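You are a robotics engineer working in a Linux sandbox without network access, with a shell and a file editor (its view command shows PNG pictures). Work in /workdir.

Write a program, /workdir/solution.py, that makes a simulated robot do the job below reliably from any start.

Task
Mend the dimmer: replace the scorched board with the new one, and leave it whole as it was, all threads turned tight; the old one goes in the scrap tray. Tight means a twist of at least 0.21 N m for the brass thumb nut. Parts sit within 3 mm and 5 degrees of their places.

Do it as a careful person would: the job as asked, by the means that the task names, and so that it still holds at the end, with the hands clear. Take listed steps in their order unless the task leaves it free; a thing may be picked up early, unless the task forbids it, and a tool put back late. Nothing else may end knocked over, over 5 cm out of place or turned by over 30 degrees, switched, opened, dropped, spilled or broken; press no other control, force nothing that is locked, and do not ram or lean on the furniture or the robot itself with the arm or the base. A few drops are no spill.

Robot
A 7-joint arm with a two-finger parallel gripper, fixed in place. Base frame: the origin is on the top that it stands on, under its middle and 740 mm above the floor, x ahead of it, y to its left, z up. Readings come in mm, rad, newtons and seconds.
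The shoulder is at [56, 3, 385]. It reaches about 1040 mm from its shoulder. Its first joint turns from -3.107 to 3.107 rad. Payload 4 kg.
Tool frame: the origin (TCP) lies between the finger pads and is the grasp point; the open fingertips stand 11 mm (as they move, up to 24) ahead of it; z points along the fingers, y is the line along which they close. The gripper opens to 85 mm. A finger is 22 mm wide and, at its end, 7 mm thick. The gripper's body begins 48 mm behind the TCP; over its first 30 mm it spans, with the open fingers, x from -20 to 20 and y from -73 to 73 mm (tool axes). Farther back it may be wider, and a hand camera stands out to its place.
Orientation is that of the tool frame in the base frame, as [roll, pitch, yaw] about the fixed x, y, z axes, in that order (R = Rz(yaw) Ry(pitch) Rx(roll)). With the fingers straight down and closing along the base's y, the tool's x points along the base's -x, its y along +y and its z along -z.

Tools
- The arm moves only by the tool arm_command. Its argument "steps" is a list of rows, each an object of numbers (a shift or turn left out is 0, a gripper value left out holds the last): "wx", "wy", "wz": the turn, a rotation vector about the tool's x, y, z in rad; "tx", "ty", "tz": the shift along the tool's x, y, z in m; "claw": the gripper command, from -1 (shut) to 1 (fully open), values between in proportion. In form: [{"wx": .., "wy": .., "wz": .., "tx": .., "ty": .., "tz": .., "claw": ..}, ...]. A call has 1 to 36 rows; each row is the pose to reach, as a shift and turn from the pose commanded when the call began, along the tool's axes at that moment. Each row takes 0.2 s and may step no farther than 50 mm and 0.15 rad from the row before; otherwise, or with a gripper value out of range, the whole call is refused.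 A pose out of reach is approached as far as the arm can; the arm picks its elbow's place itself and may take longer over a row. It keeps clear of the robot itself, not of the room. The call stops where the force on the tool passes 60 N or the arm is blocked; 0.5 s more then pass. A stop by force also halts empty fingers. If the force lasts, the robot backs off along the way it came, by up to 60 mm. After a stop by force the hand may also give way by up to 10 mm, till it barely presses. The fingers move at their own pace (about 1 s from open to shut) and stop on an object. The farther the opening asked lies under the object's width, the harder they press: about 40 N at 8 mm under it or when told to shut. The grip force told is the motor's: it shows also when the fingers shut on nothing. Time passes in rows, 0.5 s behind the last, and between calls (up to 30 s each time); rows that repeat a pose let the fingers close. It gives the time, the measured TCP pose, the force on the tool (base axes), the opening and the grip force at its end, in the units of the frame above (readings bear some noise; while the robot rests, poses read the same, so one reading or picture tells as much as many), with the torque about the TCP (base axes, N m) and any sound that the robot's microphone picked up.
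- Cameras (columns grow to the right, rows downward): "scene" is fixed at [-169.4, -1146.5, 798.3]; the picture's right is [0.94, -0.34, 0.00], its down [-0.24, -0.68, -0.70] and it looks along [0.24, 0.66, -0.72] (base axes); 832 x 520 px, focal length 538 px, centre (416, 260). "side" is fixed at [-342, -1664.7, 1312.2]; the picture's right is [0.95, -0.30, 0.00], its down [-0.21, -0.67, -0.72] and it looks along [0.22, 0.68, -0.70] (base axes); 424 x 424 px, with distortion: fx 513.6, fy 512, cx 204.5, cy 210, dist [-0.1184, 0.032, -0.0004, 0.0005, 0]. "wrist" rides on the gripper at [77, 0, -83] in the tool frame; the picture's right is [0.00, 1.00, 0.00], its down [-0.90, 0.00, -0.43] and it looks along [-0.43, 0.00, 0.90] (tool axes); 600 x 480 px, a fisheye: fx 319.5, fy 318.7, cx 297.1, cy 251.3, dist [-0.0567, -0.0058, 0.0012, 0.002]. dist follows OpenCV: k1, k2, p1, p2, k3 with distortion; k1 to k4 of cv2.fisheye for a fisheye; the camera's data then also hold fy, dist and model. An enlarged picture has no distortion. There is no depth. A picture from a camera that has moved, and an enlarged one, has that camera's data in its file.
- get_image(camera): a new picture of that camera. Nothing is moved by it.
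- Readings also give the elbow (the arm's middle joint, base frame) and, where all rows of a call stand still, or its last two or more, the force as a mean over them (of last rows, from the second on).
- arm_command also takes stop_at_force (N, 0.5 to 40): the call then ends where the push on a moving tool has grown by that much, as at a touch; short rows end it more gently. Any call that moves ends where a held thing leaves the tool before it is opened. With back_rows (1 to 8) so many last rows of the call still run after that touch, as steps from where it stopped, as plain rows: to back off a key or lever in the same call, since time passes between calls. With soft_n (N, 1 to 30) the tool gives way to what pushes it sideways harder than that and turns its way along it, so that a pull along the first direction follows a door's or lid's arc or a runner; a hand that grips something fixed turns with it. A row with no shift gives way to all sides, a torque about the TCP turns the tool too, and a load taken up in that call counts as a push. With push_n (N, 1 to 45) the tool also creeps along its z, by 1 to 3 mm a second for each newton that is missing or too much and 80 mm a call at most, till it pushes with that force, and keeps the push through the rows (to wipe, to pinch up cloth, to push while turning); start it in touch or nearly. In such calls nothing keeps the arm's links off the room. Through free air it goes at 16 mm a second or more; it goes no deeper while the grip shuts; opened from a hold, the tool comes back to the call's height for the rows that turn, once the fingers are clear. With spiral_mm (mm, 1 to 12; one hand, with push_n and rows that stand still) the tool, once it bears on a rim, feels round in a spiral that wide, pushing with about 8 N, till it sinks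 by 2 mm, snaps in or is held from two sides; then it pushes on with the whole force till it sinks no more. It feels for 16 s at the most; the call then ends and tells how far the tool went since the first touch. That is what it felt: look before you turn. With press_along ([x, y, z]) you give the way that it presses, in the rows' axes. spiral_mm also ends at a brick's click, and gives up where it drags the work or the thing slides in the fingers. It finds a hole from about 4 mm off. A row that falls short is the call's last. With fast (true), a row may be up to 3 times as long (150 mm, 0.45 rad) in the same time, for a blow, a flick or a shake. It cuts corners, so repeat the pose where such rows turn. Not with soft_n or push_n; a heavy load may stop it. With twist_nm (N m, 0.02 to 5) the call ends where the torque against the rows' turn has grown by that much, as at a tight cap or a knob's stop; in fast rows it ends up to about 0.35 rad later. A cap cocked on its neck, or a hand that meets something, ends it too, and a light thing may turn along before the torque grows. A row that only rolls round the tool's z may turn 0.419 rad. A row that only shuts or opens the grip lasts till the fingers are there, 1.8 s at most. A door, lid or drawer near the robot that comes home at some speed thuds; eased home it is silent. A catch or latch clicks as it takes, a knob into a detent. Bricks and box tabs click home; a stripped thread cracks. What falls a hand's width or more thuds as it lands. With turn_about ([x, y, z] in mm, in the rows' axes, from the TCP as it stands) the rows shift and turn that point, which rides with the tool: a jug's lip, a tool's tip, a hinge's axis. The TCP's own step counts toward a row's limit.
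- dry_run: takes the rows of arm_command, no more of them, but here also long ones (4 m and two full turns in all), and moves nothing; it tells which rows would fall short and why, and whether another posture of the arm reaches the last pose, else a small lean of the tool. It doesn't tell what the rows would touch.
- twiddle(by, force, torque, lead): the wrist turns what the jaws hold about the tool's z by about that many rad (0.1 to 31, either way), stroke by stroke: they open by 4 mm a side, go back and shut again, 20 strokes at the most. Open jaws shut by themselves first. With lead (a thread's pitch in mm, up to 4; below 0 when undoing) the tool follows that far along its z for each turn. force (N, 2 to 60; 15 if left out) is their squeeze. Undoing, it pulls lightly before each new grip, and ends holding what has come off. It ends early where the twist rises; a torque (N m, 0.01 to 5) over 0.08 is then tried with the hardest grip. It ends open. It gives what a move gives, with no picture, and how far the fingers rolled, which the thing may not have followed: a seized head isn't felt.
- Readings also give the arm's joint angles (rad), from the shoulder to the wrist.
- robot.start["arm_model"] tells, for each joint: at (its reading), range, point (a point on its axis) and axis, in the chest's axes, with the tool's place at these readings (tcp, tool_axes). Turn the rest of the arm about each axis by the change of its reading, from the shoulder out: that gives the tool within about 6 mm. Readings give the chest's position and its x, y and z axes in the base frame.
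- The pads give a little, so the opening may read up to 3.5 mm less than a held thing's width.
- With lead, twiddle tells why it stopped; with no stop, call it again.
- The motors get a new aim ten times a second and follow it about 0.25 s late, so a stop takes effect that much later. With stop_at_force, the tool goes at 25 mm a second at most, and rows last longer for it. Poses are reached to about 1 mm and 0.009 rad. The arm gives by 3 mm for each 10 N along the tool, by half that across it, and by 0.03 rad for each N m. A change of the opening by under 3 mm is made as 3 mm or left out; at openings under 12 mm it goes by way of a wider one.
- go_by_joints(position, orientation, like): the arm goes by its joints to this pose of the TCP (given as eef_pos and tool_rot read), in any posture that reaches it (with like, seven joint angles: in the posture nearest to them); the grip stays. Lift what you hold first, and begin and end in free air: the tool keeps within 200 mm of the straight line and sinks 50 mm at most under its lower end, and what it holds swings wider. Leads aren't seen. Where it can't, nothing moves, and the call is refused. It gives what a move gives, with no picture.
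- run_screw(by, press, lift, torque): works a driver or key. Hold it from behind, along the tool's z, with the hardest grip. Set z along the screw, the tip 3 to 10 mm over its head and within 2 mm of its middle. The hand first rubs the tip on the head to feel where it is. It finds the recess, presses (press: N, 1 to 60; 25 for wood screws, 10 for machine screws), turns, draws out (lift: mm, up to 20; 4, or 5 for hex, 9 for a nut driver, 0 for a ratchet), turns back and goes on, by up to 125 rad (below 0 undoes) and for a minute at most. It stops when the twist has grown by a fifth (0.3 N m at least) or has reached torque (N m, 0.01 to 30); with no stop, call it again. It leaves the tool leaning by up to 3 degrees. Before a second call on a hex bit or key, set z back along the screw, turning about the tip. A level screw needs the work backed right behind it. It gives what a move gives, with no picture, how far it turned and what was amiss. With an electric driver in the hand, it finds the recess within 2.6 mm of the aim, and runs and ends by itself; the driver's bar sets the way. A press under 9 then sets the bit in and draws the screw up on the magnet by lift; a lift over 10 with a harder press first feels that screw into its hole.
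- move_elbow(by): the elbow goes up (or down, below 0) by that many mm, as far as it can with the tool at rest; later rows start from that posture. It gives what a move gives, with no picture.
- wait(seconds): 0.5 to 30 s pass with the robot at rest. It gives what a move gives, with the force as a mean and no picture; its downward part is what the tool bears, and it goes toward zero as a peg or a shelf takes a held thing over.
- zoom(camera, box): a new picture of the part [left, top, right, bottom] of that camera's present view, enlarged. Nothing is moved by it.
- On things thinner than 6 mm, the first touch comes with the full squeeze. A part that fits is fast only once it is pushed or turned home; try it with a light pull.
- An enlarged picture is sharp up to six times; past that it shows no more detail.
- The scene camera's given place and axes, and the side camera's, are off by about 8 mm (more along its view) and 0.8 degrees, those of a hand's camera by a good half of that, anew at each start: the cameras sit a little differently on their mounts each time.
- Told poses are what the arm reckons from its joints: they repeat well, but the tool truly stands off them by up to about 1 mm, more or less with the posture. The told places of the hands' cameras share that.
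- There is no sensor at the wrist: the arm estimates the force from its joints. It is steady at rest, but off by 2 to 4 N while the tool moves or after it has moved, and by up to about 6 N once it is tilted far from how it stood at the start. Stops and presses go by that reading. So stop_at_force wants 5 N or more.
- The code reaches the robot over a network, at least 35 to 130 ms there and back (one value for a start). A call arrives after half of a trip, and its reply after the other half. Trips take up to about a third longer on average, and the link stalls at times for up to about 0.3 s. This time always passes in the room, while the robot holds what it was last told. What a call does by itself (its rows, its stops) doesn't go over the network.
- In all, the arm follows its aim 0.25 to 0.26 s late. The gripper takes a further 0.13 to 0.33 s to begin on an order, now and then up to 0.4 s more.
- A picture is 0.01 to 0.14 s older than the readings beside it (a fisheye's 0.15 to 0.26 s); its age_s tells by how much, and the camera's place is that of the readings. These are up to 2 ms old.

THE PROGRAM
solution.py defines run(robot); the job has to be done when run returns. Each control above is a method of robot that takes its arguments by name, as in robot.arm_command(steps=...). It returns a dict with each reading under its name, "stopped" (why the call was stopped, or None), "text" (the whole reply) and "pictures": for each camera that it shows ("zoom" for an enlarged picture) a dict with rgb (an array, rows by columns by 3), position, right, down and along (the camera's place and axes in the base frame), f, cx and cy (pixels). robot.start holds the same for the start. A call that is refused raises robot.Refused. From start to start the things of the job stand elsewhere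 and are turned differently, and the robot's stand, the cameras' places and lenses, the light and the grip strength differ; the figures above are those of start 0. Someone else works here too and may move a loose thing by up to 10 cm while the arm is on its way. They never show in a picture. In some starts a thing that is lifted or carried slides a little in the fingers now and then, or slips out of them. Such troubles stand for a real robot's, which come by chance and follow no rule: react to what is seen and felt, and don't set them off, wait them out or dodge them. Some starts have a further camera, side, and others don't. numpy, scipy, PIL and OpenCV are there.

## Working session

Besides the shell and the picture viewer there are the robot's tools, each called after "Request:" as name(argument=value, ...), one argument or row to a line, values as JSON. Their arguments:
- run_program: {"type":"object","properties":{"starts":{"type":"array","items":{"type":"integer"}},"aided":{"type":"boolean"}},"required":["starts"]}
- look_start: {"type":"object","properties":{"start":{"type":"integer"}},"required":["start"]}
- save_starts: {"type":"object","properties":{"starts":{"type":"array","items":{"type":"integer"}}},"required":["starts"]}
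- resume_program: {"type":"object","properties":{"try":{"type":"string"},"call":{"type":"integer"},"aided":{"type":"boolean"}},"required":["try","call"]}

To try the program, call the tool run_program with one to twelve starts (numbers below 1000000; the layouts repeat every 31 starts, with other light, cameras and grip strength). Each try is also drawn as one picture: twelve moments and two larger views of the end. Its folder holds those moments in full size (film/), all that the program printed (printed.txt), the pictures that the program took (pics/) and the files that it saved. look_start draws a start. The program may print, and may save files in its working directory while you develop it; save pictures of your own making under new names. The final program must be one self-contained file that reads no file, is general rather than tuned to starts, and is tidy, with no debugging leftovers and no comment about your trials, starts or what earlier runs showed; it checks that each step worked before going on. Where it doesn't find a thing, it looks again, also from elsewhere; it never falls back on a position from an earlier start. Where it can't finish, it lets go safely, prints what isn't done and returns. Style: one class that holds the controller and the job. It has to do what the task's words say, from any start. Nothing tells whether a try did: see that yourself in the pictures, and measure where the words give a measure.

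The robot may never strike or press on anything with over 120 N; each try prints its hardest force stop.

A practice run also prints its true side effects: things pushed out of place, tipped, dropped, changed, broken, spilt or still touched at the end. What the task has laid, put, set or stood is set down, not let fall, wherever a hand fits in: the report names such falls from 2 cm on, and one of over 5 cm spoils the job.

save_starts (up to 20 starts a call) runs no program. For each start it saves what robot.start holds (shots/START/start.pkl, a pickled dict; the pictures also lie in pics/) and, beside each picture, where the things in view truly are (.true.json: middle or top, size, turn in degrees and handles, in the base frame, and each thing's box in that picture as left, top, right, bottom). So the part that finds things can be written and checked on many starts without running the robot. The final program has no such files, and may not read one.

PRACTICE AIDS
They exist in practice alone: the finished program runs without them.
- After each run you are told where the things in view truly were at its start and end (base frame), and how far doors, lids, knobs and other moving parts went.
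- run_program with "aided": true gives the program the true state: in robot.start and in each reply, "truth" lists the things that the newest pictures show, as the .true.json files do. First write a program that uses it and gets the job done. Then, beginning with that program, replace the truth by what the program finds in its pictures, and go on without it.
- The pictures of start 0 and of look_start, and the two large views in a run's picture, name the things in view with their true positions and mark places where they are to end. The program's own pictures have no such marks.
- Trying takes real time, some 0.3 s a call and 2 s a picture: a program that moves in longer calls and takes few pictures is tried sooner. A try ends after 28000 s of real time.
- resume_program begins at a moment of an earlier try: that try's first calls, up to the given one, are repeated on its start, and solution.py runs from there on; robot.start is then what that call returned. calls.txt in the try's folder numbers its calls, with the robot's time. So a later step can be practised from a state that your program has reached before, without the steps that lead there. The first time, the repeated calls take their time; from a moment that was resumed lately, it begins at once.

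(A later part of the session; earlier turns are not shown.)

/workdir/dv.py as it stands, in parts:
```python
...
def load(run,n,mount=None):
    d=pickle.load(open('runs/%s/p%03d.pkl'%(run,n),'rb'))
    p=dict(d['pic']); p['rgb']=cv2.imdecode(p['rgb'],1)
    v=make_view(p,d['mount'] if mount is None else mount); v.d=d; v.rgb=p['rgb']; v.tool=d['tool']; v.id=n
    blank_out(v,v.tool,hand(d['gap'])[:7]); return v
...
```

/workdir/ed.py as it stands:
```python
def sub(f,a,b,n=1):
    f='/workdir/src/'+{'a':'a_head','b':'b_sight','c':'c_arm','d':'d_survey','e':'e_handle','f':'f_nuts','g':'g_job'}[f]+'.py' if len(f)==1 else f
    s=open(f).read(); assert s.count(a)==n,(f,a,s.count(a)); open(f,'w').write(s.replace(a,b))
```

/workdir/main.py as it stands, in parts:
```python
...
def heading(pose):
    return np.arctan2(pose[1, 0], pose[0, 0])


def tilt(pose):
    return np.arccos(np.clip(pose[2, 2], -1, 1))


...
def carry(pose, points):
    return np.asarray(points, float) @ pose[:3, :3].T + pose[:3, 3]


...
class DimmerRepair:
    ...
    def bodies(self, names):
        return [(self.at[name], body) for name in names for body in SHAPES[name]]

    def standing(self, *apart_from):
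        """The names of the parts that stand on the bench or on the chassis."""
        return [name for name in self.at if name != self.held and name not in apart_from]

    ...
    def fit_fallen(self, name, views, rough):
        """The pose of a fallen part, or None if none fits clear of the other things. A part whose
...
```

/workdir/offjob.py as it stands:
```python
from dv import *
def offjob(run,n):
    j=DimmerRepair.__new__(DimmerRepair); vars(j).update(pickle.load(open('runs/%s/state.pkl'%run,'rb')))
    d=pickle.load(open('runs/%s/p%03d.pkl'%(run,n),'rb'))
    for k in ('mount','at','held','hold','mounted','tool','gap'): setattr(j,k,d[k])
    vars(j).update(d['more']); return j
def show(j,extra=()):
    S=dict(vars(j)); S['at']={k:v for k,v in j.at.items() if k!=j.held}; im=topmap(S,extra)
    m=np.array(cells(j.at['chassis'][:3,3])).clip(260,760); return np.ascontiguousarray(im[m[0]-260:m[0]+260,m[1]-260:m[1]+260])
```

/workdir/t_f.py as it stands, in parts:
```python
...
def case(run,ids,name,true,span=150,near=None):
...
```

```bash
cd /workdir && cat src/c_arm.py src/d_survey.py
```

```text
class DimmerRepair:
    """Drives the arm through the repair. A step that goes wrong raises RuntimeError."""

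    def __init__(self, robot):
        start = robot.start
        self.robot = robot
        self.shoulder = np.r_[start["arm_model"]["point"][0][:2], 0] + start["chest position"]
        self.offsets = [np.zeros(3)]
        self.note(start)
        self.lens = make_view(start["pictures"]["wrist"])
        self.offsets = [self.lens.told[:3, 3] - carry(self.tool, CAMERA)]
        self.note(start)
        self.camera, self.mount = inv(self.tool) @ self.lens.told, np.zeros(6)
        self.aim, self.opening = self.tool, 85
        self.at, self.mounted = {}, set(SEATS) - {"new board"}
        self.fallen, self.spots, self.claims = set(), {}, {}
        self.held = self.hold = self.grasp = self.bias = None
        self.ground = np.zeros((2 * MAP_SPAN // CELL,) * 2, np.float32)
        self.mat = self.bench = self.ground > 0

    # ------------------------------------------------------------------------------- the arm

    def note(self, reply):
        """Keeps a reply's readings, with the tool's place as the wrist camera's data reckon it."""
        place = reply["eef_pos"] + np.mean(self.offsets, axis=0)
        self.tool = frame(place, Rotation.from_euler("xyz", reply["tool_rot"]).as_rotvec())
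        self.gap, self.joints, self.resting = reply["finger_gap"], reply["joint angles"], False
        return reply

    @staticmethod
    def rows(changes, opening):
        keys = ("tx", "ty", "tz", "wx", "wy", "wz", "claw")
        return [dict(zip(keys, np.r_[change[:3] / 1000, change[3:], opening / 42.5 - 1].tolist()))
                for change in changes]

    def send(self, changes, **options):
        """One call of the arm, to changes from the present aim; returns why it stopped, or None."""
        reply = self.note(self.robot.arm_command(steps=self.rows(changes, self.opening), **options))
        self.aim = nudged(self.aim, changes[-1])
        miss = change_between(self.aim, self.tool)
        if reply["stopped"] or "push_n" in options or norm(miss[:3]) > 3 or norm(miss[3:]) > 0.03:
            self.aim = self.tool
        short = "near the robot's body" if "robot's body" in reply["text"] else "out of reach"
        return reply["stopped"] or (short if norm(miss[:3]) > 8 else None)

    def follow(self, poses, **options):
        for first in range(0, len(poses), 20):
            changes = [change_between(self.aim, pose) for pose in poses[first:first + 20]]
            if norm(changes[0][:3]) > 49 or norm(changes[0][3:]) > 0.149:
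                changes.insert(0, changes[0] / 2)
            stopped = self.send(changes, **options)
            if stopped:
                return stopped
        return None

    def line(self, start, goal, step=45):
        """The poses, one for each row, of a straight move; with a part in the hand it is gentler."""
        change = change_between(start, goal)
        step = min(step, 22) if self.held else step
        count = int(max(norm(change[:3]) / step, norm(change[3:]) / 0.135)) + 1
        return [nudged(start, change * (index + 1) / count) for index in range(count)]

    def move(self, goal):
        return self.follow(self.line(self.aim, goal))

    def creep(self, goal, force, step=2.5):
        """Goes straight and slowly, and stops where the push has grown by that force."""
        return self.follow(self.line(self.aim, goal, step), stop_at_force=force)

    def settle(self, goal):
        """Brings the tool exactly to a pose nearby, in free air."""
        for _ in range(4):
            if self.move(goal):
                raise RuntimeError("the hand was stopped on its approach")
            miss = change_between(self.aim, self.tool)
            if norm(miss[:2]) + 90 * abs(miss[5]) < 0.6 and norm(miss[3:5]) < 0.008:
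                return
            self.aim = nudged(self.aim, miss / 2)

    def jaws(self, opening):
        if opening != self.opening:
            self.opening = opening
            self.send([np.zeros(6)])

    def polar(self, pose):
        """A tool pose as bearing, radius, height, two tilts and roll, all seen from the shoulder."""
        x, y = pose[:2, 3] - self.shoulder[:2]
        bearing = np.arctan2(y, x)
        turn = Rotation.from_matrix((flat(yaw=-bearing) @ pose @ downward(0))[:3, :3])
        return np.r_[bearing, np.hypot(x, y), pose[2, 3], turn.as_euler("XYZ")]

    def from_polar(self, bearing, radius, height, *angles):
        turn = Rotation.from_euler("XYZ", angles).as_rotvec()
        return flat(*self.shoulder[:2], 0, bearing) @ frame((radius, 0, height), turn) @ downward(0)

    def crossing(self, goal):
        """A level way from above the aim to above the goal: straight, but wide of the stand, and
        rolling the way that keeps the last joint within its range."""
        start, end = self.polar(self.aim), self.polar(goal)
        start[5] = self.joints[6] + wrap(start[5] - self.joints[6])
        start[2] = end[2] = max(start[2], end[2])
        sweep = (end[0] - start[0]) / np.pi
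        count = 50
        for _ in range(2):
            shares = np.linspace(0, 1, count + 1)
            way = start + shares[:, None] * (end - start)
            chord = np.sinc(sweep) / (shares * np.sinc(shares * sweep) / end[1]
                                      + (1 - shares) * np.sinc((1 - shares) * sweep) / start[1])
            way[:, 1] = np.maximum(chord, min(start[1], end[1], 330))
            poses = [self.from_polar(*place) for place in way]
            steps = np.array([change_between(*pair) for pair in zip(poses, poses[1:])])
            pace = max(norm(steps[:, :3], axis=1).max() / 42, norm(steps[:, 3:], axis=1).max() / 0.13)
            count = int(pace * count) + 1
        return poses

    def route(self, goal):
        """The way to a goal: up, across just high enough to clear everything, and down."""
        poses, points = self.crossing(goal), self.load_points()
        heights = np.maximum(widened(self.heights(), 14), 45)
        for _ in range(3):
            lack = np.clip(12 - min(self.headroom(pose, points, heights) for pose in poses), 0, 120)
            poses = [self.reachable(raised(pose, lack)) for pose in poses]
        poses = [self.aim, *poses, goal]
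        return [pose for pair in zip(poses, poses[1:]) for pose in self.line(*pair)]

    def wrist_is_flipped(self):
        return abs(self.joints[4]) > 1.9

    def rearrange(self):
        """Brings the arm into its plain posture, with the elbow away from the stand's mast."""
        bearing, *_, roll = self.polar(self.aim)
        away = 0.6 if bearing > 0.9 else 0
        self.note(self.robot.go_by_joints(
            position=self.aim[:3, 3].tolist(),
            orientation=Rotation.from_matrix(self.aim[:3, :3]).as_euler("xyz").tolist(),
            like=[bearing - away, self.joints[1], -away, self.joints[3], 0, abs(self.joints[5]), roll]))
        self.aim = self.tool

    def travel(self, goal):
        for attempt in range(4):
            if self.wrist_is_flipped():
                self.follow(self.route(self.from_polar(self.polar(self.aim)[0], 470, 450, 0, 0, 0)))
                self.rearrange()
            elif abs(np.sin(self.joints[1]) * np.sin(self.joints[2])) > 0.45:
                self.note(self.robot.move_elbow(by=120))
            stopped = self.follow(self.route(goal))
            self.check_grip()
            if not stopped and (attempt or not self.wrist_is_flipped()):
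                return
            if stopped and "body" in stopped:
                self.rearrange()
            elif stopped and not self.wrist_is_flipped():
                break
        raise RuntimeError(f"the arm was stopped on its way ({stopped})")

    # ------------------------------------------------------------------------ room and reach

    def bodies(self, names):
        return [(self.at[name], body) for name in names for body in SHAPES[name]]

    def standing(self, *apart_from):
        """The names of the parts that stand on the bench or on the chassis."""
        return [name for name in self.at if name != self.held and name not in apart_from]

    def heights(self, *apart_from, shrink=0):
        """A map of how high things stand on the bench. It errs on the large side for the things
        that were only mapped; shrink takes some of that off."""
        bodies = self.bodies(self.standing(*apart_from)) + [(flat(), body) for body in STAND]
        return stamp(-widened(-self.ground, shrink), bodies, 2)

    def load_points(self):
        """Points on the hand and on what it holds, in the tool frame."""
        points = hand_skin(round(self.gap))
        return np.r_[points, carry(self.hold, skin(SHAPES[self.held]))] if self.held else points

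    @staticmethod
    def headroom(pose, points, heights):
        placed = carry(pose, points)
        return (placed[:, 2] - heights[cells(placed)]).min()

    def reachable(self, pose):
        """The tool pose, shifted toward or away from the shoulder if the wrist cannot get there."""
        wrist = carry(pose, WRIST) - self.shoulder
        out = norm(wrist[:2])
        limits = np.sqrt(np.maximum(WRIST_RANGE ** 2 - max(wrist[2], 0) ** 2, 0))
        return flat(*wrist[:2] * (np.clip(out, *limits) / out - 1)) @ pose

    def strain(self, pose):
        """By how much a tool pose asks too much of the wrist's joints. Where the tool slants far,
        they are reckoned for the plain posture, with the elbow up."""
        excess = abs(self.polar(pose)[5]) - 2.45
        if slant(pose) < 0.75:
            return excess
        wrist = carry(pose, WRIST) - self.shoulder
        bend = (norm(wrist) ** 2 + FOREARM ** 2 - UPPER_ARM ** 2) / (2 * FOREARM * norm(wrist))
        pitch = np.arccos(wrist[2] / norm(wrist)) + np.arccos(np.clip(bend, -1, 1))
        forearm = flat(yaw=np.arctan2(wrist[1], wrist[0])) @ frame(turn=(0, pitch, 0))
        angles = Rotation.from_matrix((inv(forearm) @ pose @ flat(yaw=np.pi))[:3, :3]).as_euler("ZYZ")
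        return max(excess, *np.abs(angles - (0, 1.2, 0)) - (1.8, 0.7, 2.6))

    def workable(self, pose, points, heights, rise=LIFT, slack=0):
        """Whether the tool can stand at that pose, clear of everything, and go straight up."""
        beyond = max(distance(one, self.reachable(one)) for one in (pose, raised(pose, rise)))
        return (beyond < 0.01 + slack and self.strain(pose) < slack / 20
                and self.headroom(pose, points, heights) > 1 - slack)

    # --------------------------------------------------------------------------------- looking

    def picture(self, points=None):
        """A wrist picture with the arm at rest, enlarged round the points where that helps."""
        if not self.resting:
            self.note(self.robot.wait(seconds=0.5))
            self.resting = True
        limits = np.array(self.lens.usable.shape[::-1])
        low, high = np.zeros(2), limits
        if points is not None:
            self.lens.pose = nudged(self.tool @ self.camera, self.mount)
            pixels = project(self.lens, points)
            middle = np.clip((pixels.min(0) + pixels.max(0)) / 2, 50, limits - 50)
            half = np.maximum(np.ptp(pixels, axis=0) / 2 + 18, 50)
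            low, high = np.maximum(middle - half, 0), np.minimum(middle + half, limits)
        shot = None
        if (high - low).max() < 380:
            box = np.r_[low, high].astype(int).tolist()
            shot = self.robot.zoom(camera="wrist", box=box)["pictures"]["zoom"]
        if shot is None or shot["f"] < self.lens.focal[0]:
            shot = self.robot.get_image(camera="wrist")["pictures"]["wrist"]
        view = make_view(shot, self.mount)
        view.tool = view.told @ inv(self.camera)
        view.tool[:3, 3] = view.told[:3, 3] - view.tool[:3, :3] @ CAMERA
        if len(self.offsets) < 12:
            self.offsets.append(view.tool[:3, 3] - self.tool[:3, 3] + np.mean(self.offsets, axis=0))
        blank_out(view, view.tool, hand(self.gap)[:7])
        return view

    def surroundings(self):
        """A whole wrist picture in which what the hand holds does not count."""
        view = self.picture()
        if self.held:
            blank_out(view, view.tool @ self.hold, SHAPES[self.held])
        return view

    def viewpoint(self, name, ranges, yaws, sidesteps=(0,)):
        """A free tool pose from which the camera looks at the part, over the bench if it can be."""
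        target = carry(self.at[name], (0, 0, size(name)[2] * (0.3 if name == "chassis" else 1)))
        heights, points = widened(self.heights(), 10), self.load_points()
        for limits in (heights + 999 * ~self.bench, heights):
            for length, lean, yaw, side in product(ranges, (0, 0.2, -0.2, 0.45, -0.4), yaws, sidesteps):
                tool = downward(yaw, lean)
                tool[:3, 3] = target - carry(tool @ self.camera, (side, -0.05 * length, length))
                if self.workable(raised(tool, -10), points, limits, 40):
                    return tool
        raise RuntimeError(f"there is no room to look at the {name}")

    def facing(self, name, turn=0):
        """Tool yaws to look at a part with: along it first, and the easiest on the wrist first."""
        bearing = self.polar(self.at[name])[0]
        along = 0 if name in NUTS else wrap(2 * (heading(self.at[name]) - bearing)) / 2
        return bearing + along + turn + np.array([0, np.pi, -np.pi / 2, np.pi / 2])

    # ------------------------------------------------------------------------------ the survey

    @staticmethod
    def seen_as_mat(views, points):
        masks = [cv2.erode(colour_mask(view, "mat"), np.ones((3, 3), np.uint8)) for view in views]
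        return np.any([sample(mask, project(view, points)) for mask, view in zip(masks, views)], axis=0)

    def map_mat(self, views):
        """Maps where the mat shows and, from its outline, the bench top."""
        mat = self.seen_as_mat(views, COARSE).astype(np.uint8)
        mat = cv2.morphologyEx(mat, cv2.MORPH_OPEN, np.ones((3, 3), np.uint8))
        mat = np.pad(mat[1:-1, 1:-1], 1)
        _, labels, stats, _ = cv2.connectedComponentsWithStats(mat)
        areas = np.r_[0, stats[1:, cv2.CC_STAT_AREA]]
        large = (areas > 0.1 * areas.max())[labels]
        if not large.any():
            raise RuntimeError("the bench is not in sight")
        bench = cv2.fillConvexPoly(np.zeros_like(mat), cv2.convexHull(cv2.findNonZero(large * mat)), 1)
        self.mat, self.bench = (np.kron(image, np.ones((3, 3))) > 0 for image in (mat & bench, bench))

    def map_heights(self, views):
        """Maps what else stands on the bench. Space counts as filled where no view shows the mat
        through it and filled space lies just below."""
        self.map_mat(views)
        known = self.bodies(self.standing()) + [(flat(), body) for body in STAND]
        known = stamp(np.zeros_like(self.ground), known, 22) > 0
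        filled = (inland((inland(self.bench) > 12) & ~self.mat & ~known) > 7)[1::3, 1::3]
< truncated lines 288-293 >
...nes((3, 3), np.float32)), 4)
        self.mat = (self.mat | known) & self.bench

    def overview(self, scene=None):
        """Takes pictures from high up, spread over the part of the bench that is within reach.
        Given a view of the whole scene to start from, it maps the bench as it goes."""
        middle = self.polar(self.bench_middle())[0]
        stations = [self.from_polar(middle + side / radius, radius, 460, 0, -lean, 0) @ flat(*-CAMERA)
                    for radius, lean in ((340, 0), (570, 0.45), (790, 0.45))
                    for side in (-285, -95, 95, 285)]
        heights, points = widened(self.heights(), 30), self.load_points()
        stations = [tool for tool in stations if self.workable(tool, points, heights, 0)]
        views = []
        while True:
            depth = inland(self.bench)
            choices = [index for index, tool in enumerate(stations)
                       if depth[cells(carry(tool, CAMERA))] > 90]
            if not choices:
                return views
            self.travel(stations.pop(min(choices, key=lambda i: distance(stations[i], self.tool))))
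            views.append(self.surroundings())
            if scene:
                self.map_mat([scene] + views)

    def bench_middle(self):
        return flat(*(np.argwhere(self.bench).mean(0) * CELL - MAP_SPAN))

    def assembly(self, name):
        """The parts that are looked for together with that one."""
        together = name == "chassis" or name in self.mounted
        return ["chassis", *sorted(self.mounted)] if together else [name]

    def twins(self, name):
        """The poses of the parts that look like that one."""
        return [self.at[other] for pair in (NUTS, BOARDS) for other in pair
                if name in pair and other in self.standing(name)]

    def spot(self, name, views, span):
        """Looks for a part, by its colours, within span of where it was last known."""
        names = self.assembly(name)
        last = self.at[names[0]]
        yaws = np.arange(0, 360, 4) if names[0] in BOARDS else np.arange(-90, 90, 3)
        yaws = heading(last) + np.radians([0] if names[0] in NUTS else yaws)
        bodies = [(inv(last) @ pose, body) for pose, body in self.bodies(names)]
        pose, score = search(views, bodies, last, span, yaws, self.twins(names[0]))
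        if score > 0.25 and mismatch(names[0], pose, last) > 9:
            self.update(names[0], pose)
        return score > 0.25

    def survey(self):
        """Finds the dimmer, the new board and the tray, and maps the bench round them."""
        self.at = {}
        scene = make_view(self.robot.get_image(camera="scene")["pictures"]["scene"])
        self.map_mat([scene])
        views = self.overview(scene)
        middle = self.bench_middle()
        self.at = {"bench": flat(), "tray": middle, "new board": middle}
        self.place_dimmer(middle)
        if not all(self.spot(name, views, 650) for name in ("chassis", "tray", "new board")):
            raise RuntimeError("the dimmer, the new board and the tray were not all found")
        self.map_heights(views)
        close_views = self.calibrate()
        self.locate("tray")
        self.locate("new board")
        for view in views:
            view.pose = nudged(view.told, self.mount)
        self.map_heights(views)
        self.find_card_end(views + close_views)

    def place_dimmer(self, chassis):
        self.at.update({"chassis": chassis, **{name: chassis @ SEATS[name] for name in self.mounted}})

    def calibrate(self):
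        """Works out how the wrist camera truly sits, from several looks at the closed dimmer."""
        self.locate("cover")
        model = SHAPES["cover"][:2] + [solid(x, 0, 76.4, 87, 28.9) for x in (-STUD_X, STUD_X)]
        bearing, views = self.polar(self.at["cover"])[0], []
        for turn, length, side in ((0, 340, 0), (-1, 230, 60), (-2.1, 210, 0), (-0.6, 260, -90),
                                   (0.5, 175, 0), (1.2, 250, 80), (2.1, 210, 0)):
            yaws = bearing + turn * np.array([1, 0.7, 0.4])
            self.travel(self.viewpoint("cover", (length, length + 50, 400), yaws, (side, 0)))
            views.append(self.picture(carry(self.at["cover"], corners("cover"))))
        for reach, doubt in ((12, (8, 8, 6, 0.02, 0.02, 0.03)), (2, (1, 1, 1, 0.005, 0.005, 0.005))):
            cover = self.at["cover"]
            fits = [(view, fit([view], model, cover, doubt, reach)) for view in views]
            fits = [(view, result) for view, result in fits if result.quality > 0.55]
            if len(fits) < 5:
                raise RuntimeError("the dimmer did not show clearly enough to calibrate on")

            def misses(values):
                pose, parts = cover @ flat(*values[6:8], 0, values[8]), []
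                for view in views:
                    view.pose = nudged(view.told, values[:6])
                for view, seen in fits:
                    error = project(view, carry(pose, seen.edges[:, :3])) - seen.pixels
                    parts.append((error * seen.normals).sum(1)[seen.found])
                return np.concatenate(parts)

            best = least_squares(misses, np.r_[self.mount, 0, 0, 0], loss="soft_l1", f_scale=0.3,
                                 x_scale=[1, 1, 1, 0.003, 0.003, 0.003, 1, 1, 0.003])
            if np.median(np.abs(misses(best.x))) > 0.4:
                raise RuntimeError("the looks at the dimmer do not agree")
            self.mount = best.x[:6]
            self.update("cover", cover @ flat(*best.x[6:8], 0, best.x[8]))
        return views

    def find_card_end(self, views):
        """Turns the chassis's frame so that the end with the yellow CARD END label is its -x."""
        label = lattice(np.arange(-70, -34, 2), np.r_[-57:-44:2, 45:58:2], [24]).reshape(-1, 3)
        ways = [self.at["chassis"] @ flat(yaw=yaw) for yaw in (0, np.pi)]
        yellow = np.zeros(2)
        for (index, way), view in product(enumerate(ways), views):
            points = carry(way, label)
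            shown = ~hidden(view.pose[:3, 3], points, self.bodies(self.mounted))
            yellow[index] += (sample(colour_mask(view, "yellow"), project(view, points)) * shown).sum()
        if yellow.max() < 20 + 3 * yellow.min():
            raise RuntimeError("the label at the card end was not seen")
        self.place_dimmer(ways[yellow.argmax()])

    def update(self, name, pose):
        """Notes a part's new pose; if a part of the dimmer has gone far, so has the rest."""
        shift = pose @ inv(self.at[name])
        shift[2, 3] = 0
        if name in ("chassis", "cover") or mismatch(name, shift @ self.at[name], self.at[name]) > 4:
            for part in self.assembly(name):
                self.at[part] = shift @ self.at[part]
        self.at[name] = pose

    def sight(self, name, pose, doubt=LEVEL, reach=4, least=0.45):
        """Fits a part, expected at that pose, to a new picture from where the arm stands."""
        view = self.picture(carry(pose, corners(name)))
        others = self.bodies(self.standing(name))
        if self.held:
            others += [(view.tool @ self.hold, body) for body in SHAPES[self.held]]
        result = fit([view], SHAPES[name], pose, doubt, reach, others)
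        if result.quality < least:
            raise RuntimeError(f"the {name} does not show where it should")
        return result.pose

    def measure(self, name, **options):
        screwed_on = name in NUTS and name in self.mounted
        pose = self.sight(name, self.at[name], ON_THREAD if screwed_on else LEVEL, **options)
        if screwed_on:
            pose[2, 3] = SEATS[name][2, 3] + np.clip(pose[2, 3] - SEATS[name][2, 3], 0, THREAD_LENGTH + 2)
        self.update(name, pose)

    def locate(self, name):
        """Goes and finds out exactly where a part is now, looking past what the hand holds."""
        if name in self.fallen:
            return self.locate_fallen(name)
        near = 190 if name in NUTS or self.held in NUTS else 270
        sidesteps = {None: (0,), "cover": (170, -170)}.get(self.held, (110, -110))
        for extra, turn in ((0, 0), (0, 0), (60, 1.2), (0, 0), (60, -1.2), (0, 0)):
            if turn < 0 and not self.spot(name, self.overview(), 650):
                continue
            ranges = near + extra + np.array([0, 60, 130])
            self.travel(self.viewpoint(name, ranges, self.facing(name, turn), sidesteps))
            with suppress(RuntimeError):
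                return self.measure(name, reach=9, least=0.7)
            expected = self.at[name]
            if self.spot(name, [self.surroundings()], 140) and distance(self.at[name], expected) < 40:
                with suppress(RuntimeError):
                    return self.measure(name, reach=9)
        if name in SEATS and name not in self.mounted:
            self.fallen.add(name)
        raise RuntimeError(f"the {name} was not found")

    def confirm(self, name):
        """Sees whether a part has been moved. Past a held part, small shifts cannot be told."""
        known = dict(self.at)
        self.locate(name)
        if mismatch(name, self.at[name], known[name]) < 10:
            self.at = known


    # ---------------------------------------------------------------------------- fallen parts

    def look_round(self, name, turn, enlarged):
        """Pictures of a part from three sides."""
        ranges, views = 250 + size(name)[0] / 2 + np.array([0, 70, 140]), []
        for side in (-1.9, 0, 1.9):
            yaws = self.polar(self.at[name])[0] + turn + side * np.array([1, 0.6, 0.3])
            self.travel(self.viewpoint(name, ranges, yaws))
            views.append(self.picture(carry(self.at[name], corners(name)) if enlarged else None))
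        return views

    def tint(self, view, body, points):
        """1 where a point shows the solid's colour in front of the mat, -1 where it shows the mat."""
        eye = view.pose[:3, 3]
        behind = eye + (points - eye) * eye[2] / np.maximum(eye[2] - points[..., 2:], 1)
        image = colour_mask(view, body.colours[0]).astype(np.float32) - colour_mask(view, "mat")
        return np.minimum(sample(image, project(view, points)), self.mat[cells(behind)])

    def coverage(self, name, views, places, turns):
        """For each guess at a part's place and turn, its tint summed over its silhouettes."""
        scores, heights = np.zeros(len(places)), self.heights(name, shrink=24)
        for body in (body for body in SHAPES[name] if body.colours):
            points, normals = facets(body)
            points = (points - core(name)) @ turns.inv().as_matrix() + places[:, None]
            sunk = points[..., 2] < heights[cells(points)] - 3
            for view in views:
                toward = turns.inv().apply(view.pose[:3, 3] - places)
                areas = np.maximum(toward @ normals.T, 0) / norm(toward, axis=1, keepdims=True)
                scores += (areas * np.where(sunk, -2, self.tint(view, body, points))).sum(1)
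        return scores

    def attitudes(self, name, rough, heights):
        """Every way round that a part may lie where its main solid roughly is, both flat on what
        is below and loose, each with its doubt and a bonus. Only a nut is righted from its back."""
        centre = rough @ flat(*core(name))
        x, y, _ = place = centre[:3, 3]
        for roll, yaw in product((0, 90, 180, 270), np.radians(range(0, 181, 26 if name in NUTS else 180))):
            resting = flat(x, y, heights[cells(place)], heading(centre) + yaw) @ lying(name, roll)
            resting[:2, 3] += (place - carry(resting, core(name)))[:2]
            loose = centre @ flat(yaw=yaw) @ rolled(roll) @ flat(*-core(name))
            for pose, doubt, bonus in ((resting, LEVEL, 0.15), (loose, FREE, 0)):
                if name in NUTS or tilt(pose) < 2.3:
                    yield pose, doubt, bonus

    def fit_fallen(self, name, views, rough):
        """The pose of a fallen part, or None if none fits clear of the other things. A part whose
        ends look alike is taken to point as it last did."""
        heights, others = self.heights(name, shrink=24), self.bodies(self.standing(name))
        poses, merits = [], []
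        for pose, doubt, bonus in self.attitudes(name, rough, heights):
            pose = fit(views, SHAPES[name], pose, doubt, 9, others).pose
            result = fit(views, SHAPES[name], pose, doubt, 4, others)
            inner = carry(result.pose, (0, 0, 0.75 * size(name)[2]))
            if result.quality > 0.55 and inner[2] > heights[cells(inner)]:
                poses.append(result.pose)
                merits.append(result.quality + bonus)
        if not poses:
            return None
        centres = poses @ flat(*core(name))
        scores = self.coverage(name, views, centres[:, :3, 3], Rotation.from_matrix(centres[:, :3, :3]))
        pose = poses[np.argmax(scores / max(scores.max(), 1) + merits)]
        if name not in BOARDS and pose[:3, 0] @ self.at[name][:3, 0] < 0:
            pose = pose @ flat(yaw=np.pi)
        return spun_level(pose) if name in NUTS else pose

    def spot_fallen(self, name, views, span):
        """Looks for a fallen part within span of where it was last known, passing over whatever
        only has its colour. Returns its pose or None."""
        body, axis = SHAPES[name][0], np.arange(-span, span, 6)
        places = lattice(*self.at[name][:2, 3:] + axis, np.arange(3, 130, 8)).reshape(-1, 3)
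        places = places[places[:, 2] > self.heights(name, shrink=24)[cells(places)]]
        shunned = [item for item in self.bodies(self.standing(name)) if item[1].colours[:1] == body.colours[:1]]
        for _ in range(4):
            for view, (pose, lookalike) in product(views, shunned):
                blank_out(view, pose, [lookalike])
            votes = sum(self.tint(view, body, places) for view in views)
            likely = places[votes >= min(0.7 * votes.max(), votes.max())]
            rough = swarm(partial(self.coverage, name, views), likely, body) @ flat(*-core(name))
            pose, shunned = self.fit_fallen(name, views, rough), [(rough, body)]
            if pose is not None:
                return pose
        return None

    def locate_fallen(self, name):
        """Finds a part that has fallen, in whatever attitude it lies and on whatever."""
        for turn, span in ((0.3, 150), (0, 650), (-0.3, 150)):
            views = self.overview() if span > 150 else self.look_round(name, turn, False)
            pose = self.spot_fallen(name, views, span)
            if pose is not None:
                self.at[name] = pose
                pose = self.fit_fallen(name, self.look_round(name, -turn, name in NUTS), pose)
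            if pose is not None:
                self.at[name] = pose
                if tilt(pose) < 0.01 and abs(pose[2, 3]) < 1:
                    self.fallen.discard(name)
                return
        raise RuntimeError(f"the fallen {name} was not found")
```

```bash
cd /workdir && cat src/e_handle.py src/f_nuts.py
```

```text
    # -------------------------------------------------------------------------------- planning

    def free_spots(self, name):
        """Level poses on clear mat for a part to wait at, the roomiest and handiest first."""
        length, width, height = size(name)
        claimed = np.zeros_like(self.ground)
        for points in (points for other, points in self.claims.items() if other != name):
            claimed[cells(points[points[:, 2] < height + 8])] = 1
        depth = inland(self.bench)
        bare = self.mat & (depth > 20) & (self.heights(name) < 1)
        room, unclaimed = inland(bare), inland(bare & (widened(claimed, 6) < 1))
        places = COARSE[::3, ::3].reshape(-1, 3)
        radii = norm(places[:, :2] - self.shoulder[:2], axis=1)
        places = places[(room[cells(places)] > width / 2) & (depth[cells(places)] > 90)
                        & (radii > 260) & (radii < 700)]
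        footprint = filling(solid(0, 0, 0, 0, length, width), 12, [0])
        yaws = np.radians(np.arange(0, 360, 90 if name in set(NUTS) - self.fallen else 10))
        under = cells(np.array([places[:, None] + carry(flat(yaw=yaw), footprint) for yaw in yaws]))
        margins, spare = room[under].min(2), unclaimed[under].min(2)
        costs = norm(places - self.at["chassis"][:3, 3], axis=1) - 10 * np.minimum(spare, 45)
        if name in self.fallen:
            bearings = np.arctan2(*(places - self.shoulder).T[1::-1])
            costs = costs / 10 - np.minimum(margins, 140) + 300 * np.sin(yaws[:, None] - bearings) ** 2
        elif name in self.spots:
            turns = np.abs(wrap(yaws - heading(self.spots[name])))[:, None]
            costs = norm(places - self.spots[name][:3, 3], axis=1) + 50 * turns
        rows, columns = np.nonzero(margins > 7)
        best = np.argsort((costs + 900 * (spare <= 7))[rows, columns])[:1500]
        return [flat(*places[columns[index]], yaws[rows[index]]) for index in best]

    def places(self, name, site):
        """The poses in which a part may be set down on the bench, the tray or the chassis."""
        if site == "bench":
            return self.free_spots(name)
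        if site == "tray":
            return [self.at[site] @ flat(x, 0, 4, yaw) for x in (0, -14, 14) for yaw in (0, np.pi)]
        seat = self.at[site] @ SEATS[name]
        if name not in NUTS:
            return [seat]
        poses = [seat @ flat(z=THREAD_LENGTH, yaw=yaw) for yaw in np.radians(np.arange(0, 360, 30))]
        return sorted(poses, key=lambda pose: abs(self.polar(pose @ self.grasp.pose)[5]))

    def open_grasps(self, name, makeshift, heights):
        """The grasps that the hand can take a part with where it is, the plainest first."""
        def awkwardness(grasp):
            tool = self.at[name] @ grasp.pose
            return grasp.cost + 0.1 * abs(self.polar(tool)[5]) + 9 * max(slant(tool) - 0.74, 0)

        if self.held:
            present = SimpleNamespace(**{**vars(self.grasp), "pose": inv(self.hold)})
            return [present] if makeshift or not present.makeshift else []
        return (grasp for grasp in sorted(grasps(name, makeshift), key=awkwardness)
                if self.workable(self.at[name] @ grasp.pose, hand_skin(grasp.opening), heights))

    def plan(self, name, site):
        """A grasp that serves both where the part is and on the site, with the site and the place
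        on it. If no one grasp does, the part has to stop on the bench first; a fallen part is put
        there as nearly upright as the hand can turn it."""
        options = product([True], RELEASES[name] if name in self.fallen else [0], (0, 24), ["bench"])
        if name not in self.fallen:
            options = [*product([False], [0], (0, 24), dict.fromkeys((site, "bench"))), *options]
        slack = 4 if self.held else 0
        for makeshift, angle, shrink, stop in options:
            heights, spots = self.heights(name, shrink=shrink), self.places(name, stop)
            for grasp in self.open_grasps(name, makeshift, heights):
                points = hand_skin(grasp.opening)
                for roll in {angle, -angle}:
                    attitude = lying(name, roll) @ flat(yaw=grasp.spin * makeshift)
                    tool = attitude @ grasp.pose
                    if carry(tool, points)[:, 2].min() < 1 - slack:
                        continue
                    for spot in spots:
                        if self.workable(spot @ tool, points, heights, slack=slack):
                            return grasp, stop, spot @ attitude
        raise RuntimeError(f"there is no way to move the {name}")

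    def reserve(self):
        """Goes through the job in thought and claims the room that each move will need, so that
        no part is put down in the way of a later one."""
        closed, bare = self.at, self.ground
        order = (*NUTS, "cover", "bar", *BOARDS)
        for name in (*BOARDS, "cover", "bar", *NUTS):
            self.at = {part: closed[part] for part in closed if part not in order[:order.index(name)]}
            site = {"old board": "tray", "new board": "chassis"}.get(name, "bench")
            with suppress(RuntimeError):
                grasp, site, goal = self.plan(name, site)
                points = np.r_[carry(grasp.pose, hand_skin(grasp.opening)), skin(SHAPES[name])]
                self.claims[name] = np.r_[carry(closed[name], points), carry(goal, points)]
                if site == "bench":
                    self.spots[name] = goal
                    self.ground = stamp(self.ground.copy(), [(goal, body) for body in SHAPES[name]], 6)
        self.at, self.ground = closed, bare

    # -------------------------------------------------------------------------------- handling

    def check_grip(self):
        if self.held and abs(self.gap - self.grasp.width) > 5:
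            name, last = self.held, self.tool @ self.hold
            self.at[name], self.held = flat(*last[:2, 3], 0, heading(last)), None
            self.fallen.add(name)
            raise RuntimeError(f"the {name} is not between the fingers")

    def seen_hold(self):
        """How the part appears to sit in the fingers now, or None if it does not show clearly."""
        self.check_grip()
        view = self.picture(carry(self.tool @ self.hold, corners(self.held)))
        near, far = (fit([view], SHAPES[self.held], view.tool @ self.hold, IN_HAND, reach,
                         self.bodies(self.standing()), view.tool @ flat(z=16)) for reach in (3, 10))
        best = far if far.quality > near.quality + 0.06 else near
        return inv(view.tool) @ best.pose if best.quality > 0.45 else None

    def check_hold(self):
        """Notes how the part sits in the fingers, as it may slide; tells whether that showed."""
        seen = self.seen_hold()
        if seen is not None:
            self.hold = seen @ self.bias
        return seen is not None

    def straddle(self, name, grasp):
        """Lowers the open fingers round a part, after a last look at it from close by."""
        self.jaws(grasp.opening)
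        self.travel(backed(self.at[name] @ grasp.pose, HOVER))
        self.measure(name)
        tool = self.at[name] @ grasp.pose
        self.settle(backed(tool, 28))
        if self.creep(tool, 10, 5) and distance(self.tool, tool) > 2:
            raise RuntimeError(f"something is in the way of the fingers at the {name}")
        self.settle(tool)

    def take(self, name, grasp):
        """Notes that the shut fingers hold the part, and by how much the camera misjudges that."""
        if abs(self.gap - grasp.width) > 5:
            raise RuntimeError(f"the fingers missed the {name}")
        miss = change_between(self.at[name] @ grasp.pose, self.tool) * (1, 0, 1, 0, 1, 0)
        self.held, self.grasp, self.hold = name, grasp, inv(nudged(grasp.pose, miss))
        self.mounted.discard(name)
        self.bias = np.eye(4)
        seen = self.seen_hold()
        if seen is not None and mismatch(name, seen, self.hold) < 3:
            self.bias = inv(seen) @ self.hold

    def slide_out(self):
        """Draws the held part out from under the stand's plate, should it reach under it."""
        part = carry(self.aim @ self.hold, skin(SHAPES[self.held]))
        if not covers(STAND[0], part, 8).any():
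            return
        self.move(raised(self.aim, 5))
        points, heights = self.load_points(), self.heights()
        shifts = sorted(lattice(*[np.arange(-72, 73, 4)] * 2, [0]).reshape(-1, 3), key=norm)
        ways = [flat(*shift) @ self.aim for shift in shifts if not covers(STAND[0], part + shift, 8).any()]
        self.creep(next((way for way in ways if self.workable(way, points, heights)), ways[0]), 10, 5)

    def pick(self, name, grasp):
        """Grips a part and lifts it, gently till it is off whatever guides it."""
        on_bench = carry(self.at[name], corners(name))[:, 2].min() < 2.5
        self.straddle(name, grasp)
        self.jaws(0)
        self.take(name, grasp)
        if on_bench:
            return self.slide_out()
        if self.creep(raised(self.aim, ENTRY[name] + 3), 25, 5):
            self.check_grip()
            raise RuntimeError(f"the {name} is stuck")
        self.check_hold()
        self.move(raised(self.aim, max(STUD_TOP + 15 - (self.tool @ self.hold)[2, 3], 0)))

    def lower(self, goal, entry):
        """Lowers the held part to the goal, feeling for its guides where it catches on them; entry
        is the height at which it meets them. If it does not get there, it is lifted free again."""
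        def above():
            return raised(goal, entry + 4) @ inv(self.hold)

        def gap():
            return (self.tool @ self.hold)[2, 3] - goal[2, 3]

        if self.creep(above(), 9, 5):
            return False
        self.settle(above())
        for _ in range(3):
            self.creep(raised(self.aim, -gap() - 6), 5, 1.25)
            self.check_grip()
            if entry and gap() > 0.9 and self.held not in BOARDS:
                self.check_hold()
            if entry and gap() > 0.9:
                self.send([np.zeros(6)] * 3, push_n=6, spiral_mm=3, press_along=(-self.aim[2, :3]).tolist())
            cocked = norm(change_between(above(), self.tool)[3:]) > 0.06
            if not entry or gap() < 0.9 or cocked:
                break
        if -4 < gap() < (1.6 if entry else 5):
            return True
        self.check_hold()
        if self.creep(above(), 20):
            name = self.held
            self.let_go(self.tool @ self.hold)
            raise RuntimeError(f"the {name} has jammed")
        return False

    def let_go(self, pose):
        self.jaws(self.grasp.opening)
        self.at[self.held], self.held = pose, None
        self.move(backed(self.aim, HOVER))

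    def set_down(self, site):
        """Puts the held part down on the site, or else on the bench, and checks that it sits there.
        Returns which of the two it was, or None if the part is not yet upright."""
        name = self.held
        if site != "bench" and not self.grasp.makeshift:
            self.confirm("cover" if name in NUTS else "bar" if name == "cover" else site)
        _, site, goal = self.plan(name, site)
        guided = site == "chassis"
        self.travel(raised(goal, STUD_TOP + 30 - goal[2, 3] if guided else HOVER) @ inv(self.hold))
        if not self.check_hold() and site != "bench":
            return self.set_down("bench")
        if guided and name in NUTS:
            goal = raised(self.sight("stud", raised(goal, -THREAD_LENGTH)), THREAD_LENGTH)
        if not self.lower(goal, ENTRY[name] * guided):
            if site != "bench":
                return self.set_down("bench")
            self.mat[cells(carry(goal, skin(SHAPES[name])))] = False
            raise RuntimeError(f"something is in the way of the {name}")
        self.let_go(goal)
        if tilt(goal) > 0.01:
            return None
        self.fallen.discard(name)
        seen = self.sight(name, goal, ON_THREAD if name in NUTS else LEVEL, 4 if guided else 9)
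        if guided and mismatch(name, seen, goal) > 3.5:
            self.at[name] = seen
            raise RuntimeError(f"the {name} does not sit in its place")
        if guided:
            self.mounted.add(name)
        return site

    def transfer(self, name, site):
        for _ in range(5):
            if not self.held:
                if site == "chassis" and name not in NUTS and name not in self.fallen:
                    self.locate(site)
                self.locate(name)
                self.pick(name, self.plan(name, site)[0])
            if self.set_down(site) == site:
                return
        raise RuntimeError(f"the {name} could not be brought to the {site}")

    # -------------------------------------------------------------------------------- the nuts

    def take_stance(self, name, way):
        """Straddles a nut at the start of the longest stroke that the hand can make round it,
        leaning as little as its reach allows. Returns the grasp and the stroke's angle."""
        heights, points = self.heights(), hand_skin(size(name)[0] + SPREAD)
        yaws = self.polar(self.at[name])[0] + way * np.linspace(-2.3, 2.3, 24)
        poses = [flat(*self.at[name][:3, 3], yaw) for yaw in yaws]
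        for grasp in (grasp for grasp in grasps(name) if grasp.yaw == 0):
            free = [self.workable(pose @ grasp.pose, points, heights, HOVER + 10) for pose in poses]
            arcs = [list(arc) for usable, arc in groupby(range(len(free)), free.__getitem__) if usable]
            arc = max(arcs, key=len, default=[])
            if len(arc) > 10:
                self.at[name] = poses[arc[0]]
                self.straddle(name, grasp)
                return grasp, yaws[arc[-1]] - yaws[arc[0]]
        raise RuntimeError(f"there is no room to turn the {name}")

    def swing(self, name, angle, opening, rise=0, **options):
        """Sets the fingers, then swings the tool round the nut's axis, anticlockwise from above."""
        centre = carry(inv(self.aim), self.at[name][:3, 3])
        upright = self.aim[2, 2] < -0.999
        axis = np.array([0, 0, -1]) if upright else self.aim[2, :3]
        count = int(abs(angle) / (0.41 if upright else 0.14)) + 1
        changes = []
        for share in np.arange(count + 1) / count:
            turn = axis * angle * share
            orbit = 0 if upright else centre - Rotation.from_rotvec(turn).apply(centre)
            changes.append(np.r_[orbit + axis * rise * share, turn])
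        self.opening, self.at[name] = opening, raised(self.at[name], rise)
        stopped = self.send(changes, **options)
        if stopped and not options:
            raise RuntimeError(f"the hand was stopped at the {name} ({stopped})")
        if opening < size(name)[0] and abs(self.gap - size(name)[0]) > 5:
            raise RuntimeError(f"the fingers missed the {name}")
        return stopped

    def backed_off(self, name):
        """How far a nut is above its seat."""
        return self.at[name][2, 3] - SEATS[name][2, 3]

    def unscrew(self, name):
        """Turns a nut off its thread, stroke by stroke, and lifts it off the stud."""
        self.locate(name)
        grasp, stroke = self.take_stance(name, 1)
        advance = PITCH * stroke / (2 * np.pi)
        for _ in range(int((THREAD_LENGTH + 4) / advance)):
            self.swing(name, stroke, 0, np.clip(THREAD_LENGTH - self.backed_off(name), 0, advance))
            if self.backed_off(name) > THREAD_LENGTH - 0.01:
                gripped = self.aim
                if not self.creep(raised(gripped, ENTRY[name] + 4), 7):
                    self.at[name] = self.tool @ inv(grasp.pose)
                    return self.take(name, grasp)
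                self.move(gripped)
            self.swing(name, -stroke, grasp.width + 9)
        raise RuntimeError(f"the {name} did not come off")

    def tighten(self, name):
        """Runs a nut down with a light grip, then turns it tight with the hardest one."""
        grasp, stroke = self.take_stance(name, -1)
        advance = PITCH * -stroke / (2 * np.pi)
        for _ in range(int((self.backed_off(name) + 1) / advance) + 1):
            self.swing(name, stroke, grasp.width - 3, -np.clip(self.backed_off(name), 0, advance))
            self.swing(name, -stroke, grasp.width + 9)
        self.move(raised(self.aim, HOVER))
        self.take_stance(name, -1)
        if self.backed_off(name) > 1.5:
            raise RuntimeError(f"the {name} has not run down to the cover")
        start = self.aim
        for _ in range(4):
            tight = self.swing(name, -1.9, 0, twist_nm=TWIST)
            self.jaws(grasp.width + 9)
            self.settle(start)
            if tight:
                self.swing(name, -1, 0)
                self.jaws(grasp.opening)
                return self.move(raised(self.aim, HOVER))
        raise RuntimeError(f"the {name} turns without getting tight")
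```

```bash
cd /workdir && cat src/g_job.py src/z_end.py; cat devsol.py; cat build.sh; cat t_f.py
```

```text
    # --------------------------------------------------------------------------------- the job

    def take_off(self, name):
        if name in NUTS and name in self.mounted:
            self.unscrew(name)
        if name in BOARDS:
            self.mounted.discard(name)
        self.transfer(name, "tray" if name in BOARDS else "bench")

    def put_on(self, name):
        if name not in self.mounted:
            self.transfer(name, "chassis")
        if name in NUTS:
            self.tighten(name)
        self.claims.pop(name, None)

    def back_off(self):
        """Frees the hand from whatever it is at, without letting go of a part that it carries."""
        with suppress(RuntimeError, self.robot.Refused):
            self.check_grip()
        if not self.held:
            self.jaws(max(self.opening, 50))
        if self.aim[2, 3] < 300:
            self.creep(self.reachable(raised(self.aim, 40)), 25, 5)

    def persist(self, step, *arguments):
        """Tries a step till it has worked, a few times at most; tells whether it has."""
        for _ in range(6):
            try:
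                step(*arguments)
                return True
            except (RuntimeError, self.robot.Refused) as trouble:
                print(f"Trouble: {trouble}.")
                self.back_off()
        return False

    def run(self):
        steps = [("find the parts", self.survey), ("plan where parts can wait", self.reserve),
                 *[(f"take the {name} out", self.take_off, name)
                   for name in (*NUTS, "cover", "bar", "old board")],
                 *[(f"put the {name} in", self.put_on, name)
                   for name in ("new board", "bar", "cover", *NUTS)]]
        while steps and self.persist(*steps[0][1:]):
            steps.pop(0)
        if self.held:
            self.persist(self.set_down, "bench")
        self.back_off()
        print("Not done: " + "; ".join(step[0] for step in steps) if steps else "The dimmer is mended.")

def run(robot):
    DimmerRepair(robot).run()
import sys; sys.path.insert(0,'/workdir')
import dbg, main as M
def run(robot):
    spy=dbg.install(robot); j=M.DimmerRepair(spy)
    try: j.run()
    finally: dbg.state(j)
cd /workdir && cat src/*.py > main.py
from offjob import *
import time,main
def case(run,ids,name,true,span=150,near=None):
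    j=offjob(run,ids[0]); V=[load(run,i) for i in ids]; j.held=None; j.mat[-6:]=False
    if near is not None: j.at[name]=flat(*near)
    t=time.time(); n=[0]; f0=main.DimmerRepair.fit_fallen
    def ff(name,views,rough): n[0]+=1; print('   cand',carry(rough,core(name)).round(),'%.0f'%np.degrees(tilt(rough)),'%.0fs'%(time.time()-t)); return f0(j,name,views,rough)
    j.fit_fallen=ff
    p=j.spot_fallen(name,V,span); t1=time.time()-t
    print(run,ids,name,'%.1fs'%t1,'rounds',n,None if p is None else (carry(p,(0,0,size(name)[2]/2)).round(1),'yaw %.0f tilt %.0f'%(np.degrees(heading(p)),np.degrees(tilt(p)))),'true',true,flush=True)
    print('      truth',[(t['centre'],t['yaw'],t['tilt']) for t in V[0].d['truth'] or [] if name.split()[-1] in t['name']])
    return V,p
if __name__=='__main__':
    case('038_start26',list(range(7,16)),'first nut',(489,136,45),650)
    import re
    L=open('runs/038_start26/log.txt').read()
    for name in ('cover','new board','bar'):
        n=int(re.search(r'fit p(\d+)',L[L.index('locate_fallen '+name):]).group(1)); case('038_start26',[n-2,n-1,n],name,0)
    case('029_start17',[87,90,95],'cover',(0,0,0))
```

```bash
cd /workdir && python - <<'E'
from ed import sub
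sub('d','''        shunned = [item for item in self.bodies(self.standing(name)) if item[1].colours[:1] == body.colours[:1]]
''','''        shunned = [(pose, other) for pose, other in self.bodies(self.standing(name, "chassis"))
                   if other.colours[:1] == body.colours[:1]]
''')
E
sh build.sh && timeout 550 python t_f.py 2>&1 | tail -40; sed -n 20,36p src/d_survey.py
```

```text
   cand [456.   7.  26.] 136 3s
   cand [492. 136.  39.] 170 52s
038_start26 [7, 8, 9, 10, 11, 12, 13, 14, 15] first nut 93.2s rounds [2] (array([488.4, 133.7,  44.3]), 'yaw 146 tilt 90') true (489, 136, 45)
      truth [([487.0, 134.0, 45.0], 147.0, 90), ([313.0, 244.0, 8.0], -64.0, 0)]
   cand [446. 103.  72.] 29 3s
038_start26 [59, 60, 61] cover 12.3s rounds [1] (array([445.7, 107. ,  90.7]), 'yaw 47 tilt 30') true 0
      truth [([443.0, 107.0, 83.0], 47.0, 19)]
   cand [451. 112.  32.] 1 3s
038_start26 [45, 46, 47] new board 16.8s rounds [1] (array([451.2, 110.7,  57.8]), 'yaw 108 tilt 0') true 0
      truth [([450.0, 112.0, 59.0], 108.0, 0), ([747.0, 119.0, 28.0], 3.0, 0)]
   cand [379. 156.  10.] 173 1s
038_start26 [32, 33, 34] bar 8.8s rounds [1] (array([376.8, 153.8,   5.9]), 'yaw 53 tilt 0') true 0
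      truth [([376.0, 155.0, 6.0], 53.0, 180)]
   cand [599.   3.  40.] 60 3s
029_start17 [87, 90, 95] cover 12.7s rounds [1] (array([586. ,  -1.3,  51.6]), 'yaw 92 tilt 64') true (0, 0, 0)
      truth [([587.0, -1.0, 58.0], 92.0, 67)]

    def map_heights(self, views):
        """Maps what else stands on the bench. Space counts as filled where no view shows the mat
        through it and filled space lies just below."""
        self.map_mat(views)
        known = self.bodies(self.standing()) + [(flat(), body) for body in STAND]
        known = stamp(np.zeros_like(self.ground), known, 22) > 0
        filled = (inland((inland(self.bench) > 12) & ~self.mat & ~known) > 7)[1::3, 1::3]
        allowed, tops = (self.bench & ~known)[1::3, 1::3], np.zeros(filled.shape, np.float32)
        for level in range(0, 290, 10):
            filled = (cv2.dilate(filled.astype(np.uint8), np.ones((3, 3), np.uint8)) > 0) & allowed
            filled[filled] = ~self.seen_as_mat(views, COARSE[filled] + (0, 0, level))
            tops[filled] = level + 10
        self.ground = widened(np.kron(cv2.medianBlur(tops, 3), np.ones((3, 3), np.float32)), 4)
        self.mat = (self.mat | known) & self.bench

    def overview(self, scene=None):
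```

```bash
cd /workdir && cat > t_g.py <<'E'
from t_f import *
V,p=case('038_start26',[59,60,61],'cover',0)
j=offjob('038_start26',62); j.held=None
V2=[load('038_start26',i) for i in (62,63,64)]
q=j.fit_fallen('cover',V2,p); print(carry(q,(0,0,47.5)).round(1),np.degrees(heading(q)),np.degrees(tilt(q)))
print([(t['centre'],t['yaw'],t['tilt']) for t in V2[0].d['truth'] or [] if 'cover' in t['name']])
E
python t_g.py; grep -n "locate_fallen cover" -A60 runs/038_start26/log.txt | grep -v "^.*fit p" | head -30
```

```text
   cand [446. 103.  72.] 29 4s
038_start26 [59, 60, 61] cover 13.3s rounds [1] (array([445.7, 107. ,  90.7]), 'yaw 47 tilt 30') true 0
      truth [([443.0, 107.0, 83.0], 47.0, 19)]
[444.8 106.5  82.3] 46.55655200039845 20.485613703186104
[([443.0, 107.0, 83.0], 47.0, 19)]
867:[ 438] locate_fallen cover
868-[ 440]   #279 arm_com 20  t 1013.8 [474.4, 34.7, 349.4] F [0.0, 2.6, -0.9] gap 53.4 0.1 q [ 0.31  0.31  0.31  1.68 -0.1   1.16 -1.34] 
869-          miss [-0.4  0.1 -0.4 -0.3  1.6  3.1]
870-[ 444]   #282 arm_com 17  t 1019.0 [516.5, 128.8, 349.3] F [1.3, -0.1, 0.3] gap 53.4 0.0 q [ 0.2   0.45 -0.12  1.48  0.06  1.23  0.21] 
871-          miss [-0.5  0.5 -0.5 -7.5 -2.2  5.1]
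872-[ 447]   #285 arm_com 17  t 1024.2 [414.3, 137.5, 349.4] F [-0.1, -0.6, -1.1] gap 53.4 0.2 q [-0.07  0.28 -0.56  1.77  0.16  1.13  1.89] 
873-          miss [-0.4 -0.5 -0.4 -1.4 -4.1 -0.9]
898-[ 467]   #288 arm_com 20  t 1042.7 [407.0, 96.3, 386.4] F [1.0, -0.1, -1.0] gap 53.4 0.1 q [ 0.11  0.16 -0.19  1.76  0.03  1.23 -0.33] 
899-          miss [-1.   0.1 -0.4  1.5 -2.   0.9]
900-[ 469]   #289 arm_com 16  t 1046.4 [402.7, 66.5, 385.7] F [-0.8, 0.7, 0.2] gap 53.4 0.1 q [ 0.22  0.13  0.04  1.79 -0.    1.22 -2.16] 
901-          miss [-0.5  0.5 -1.1 -2.5 -0.7  0.6]
902-[ 472]   #292 arm_com 17  t 1051.7 [490.9, 119.0, 385.6] F [-0.3, 0.1, -0.8] gap 53.4 0.1 q [ 0.11  0.37 -0.23  1.48  0.09  1.31 -0.43] 
903-          miss [-0.7  0.7 -1.2 -5.3  4.4 -3.4]
904-[ 475]   #295 arm_com 17  t 1056.9 [412.5, 185.5, 385.8] F [1.8, -0.7, 0.1] gap 53.4 0.1 q [-0.01  0.3  -0.65  1.63  0.2   1.27  1.14] 
905-          miss [-1.   0.4 -1.  -4.  -4.7  0.6]
```

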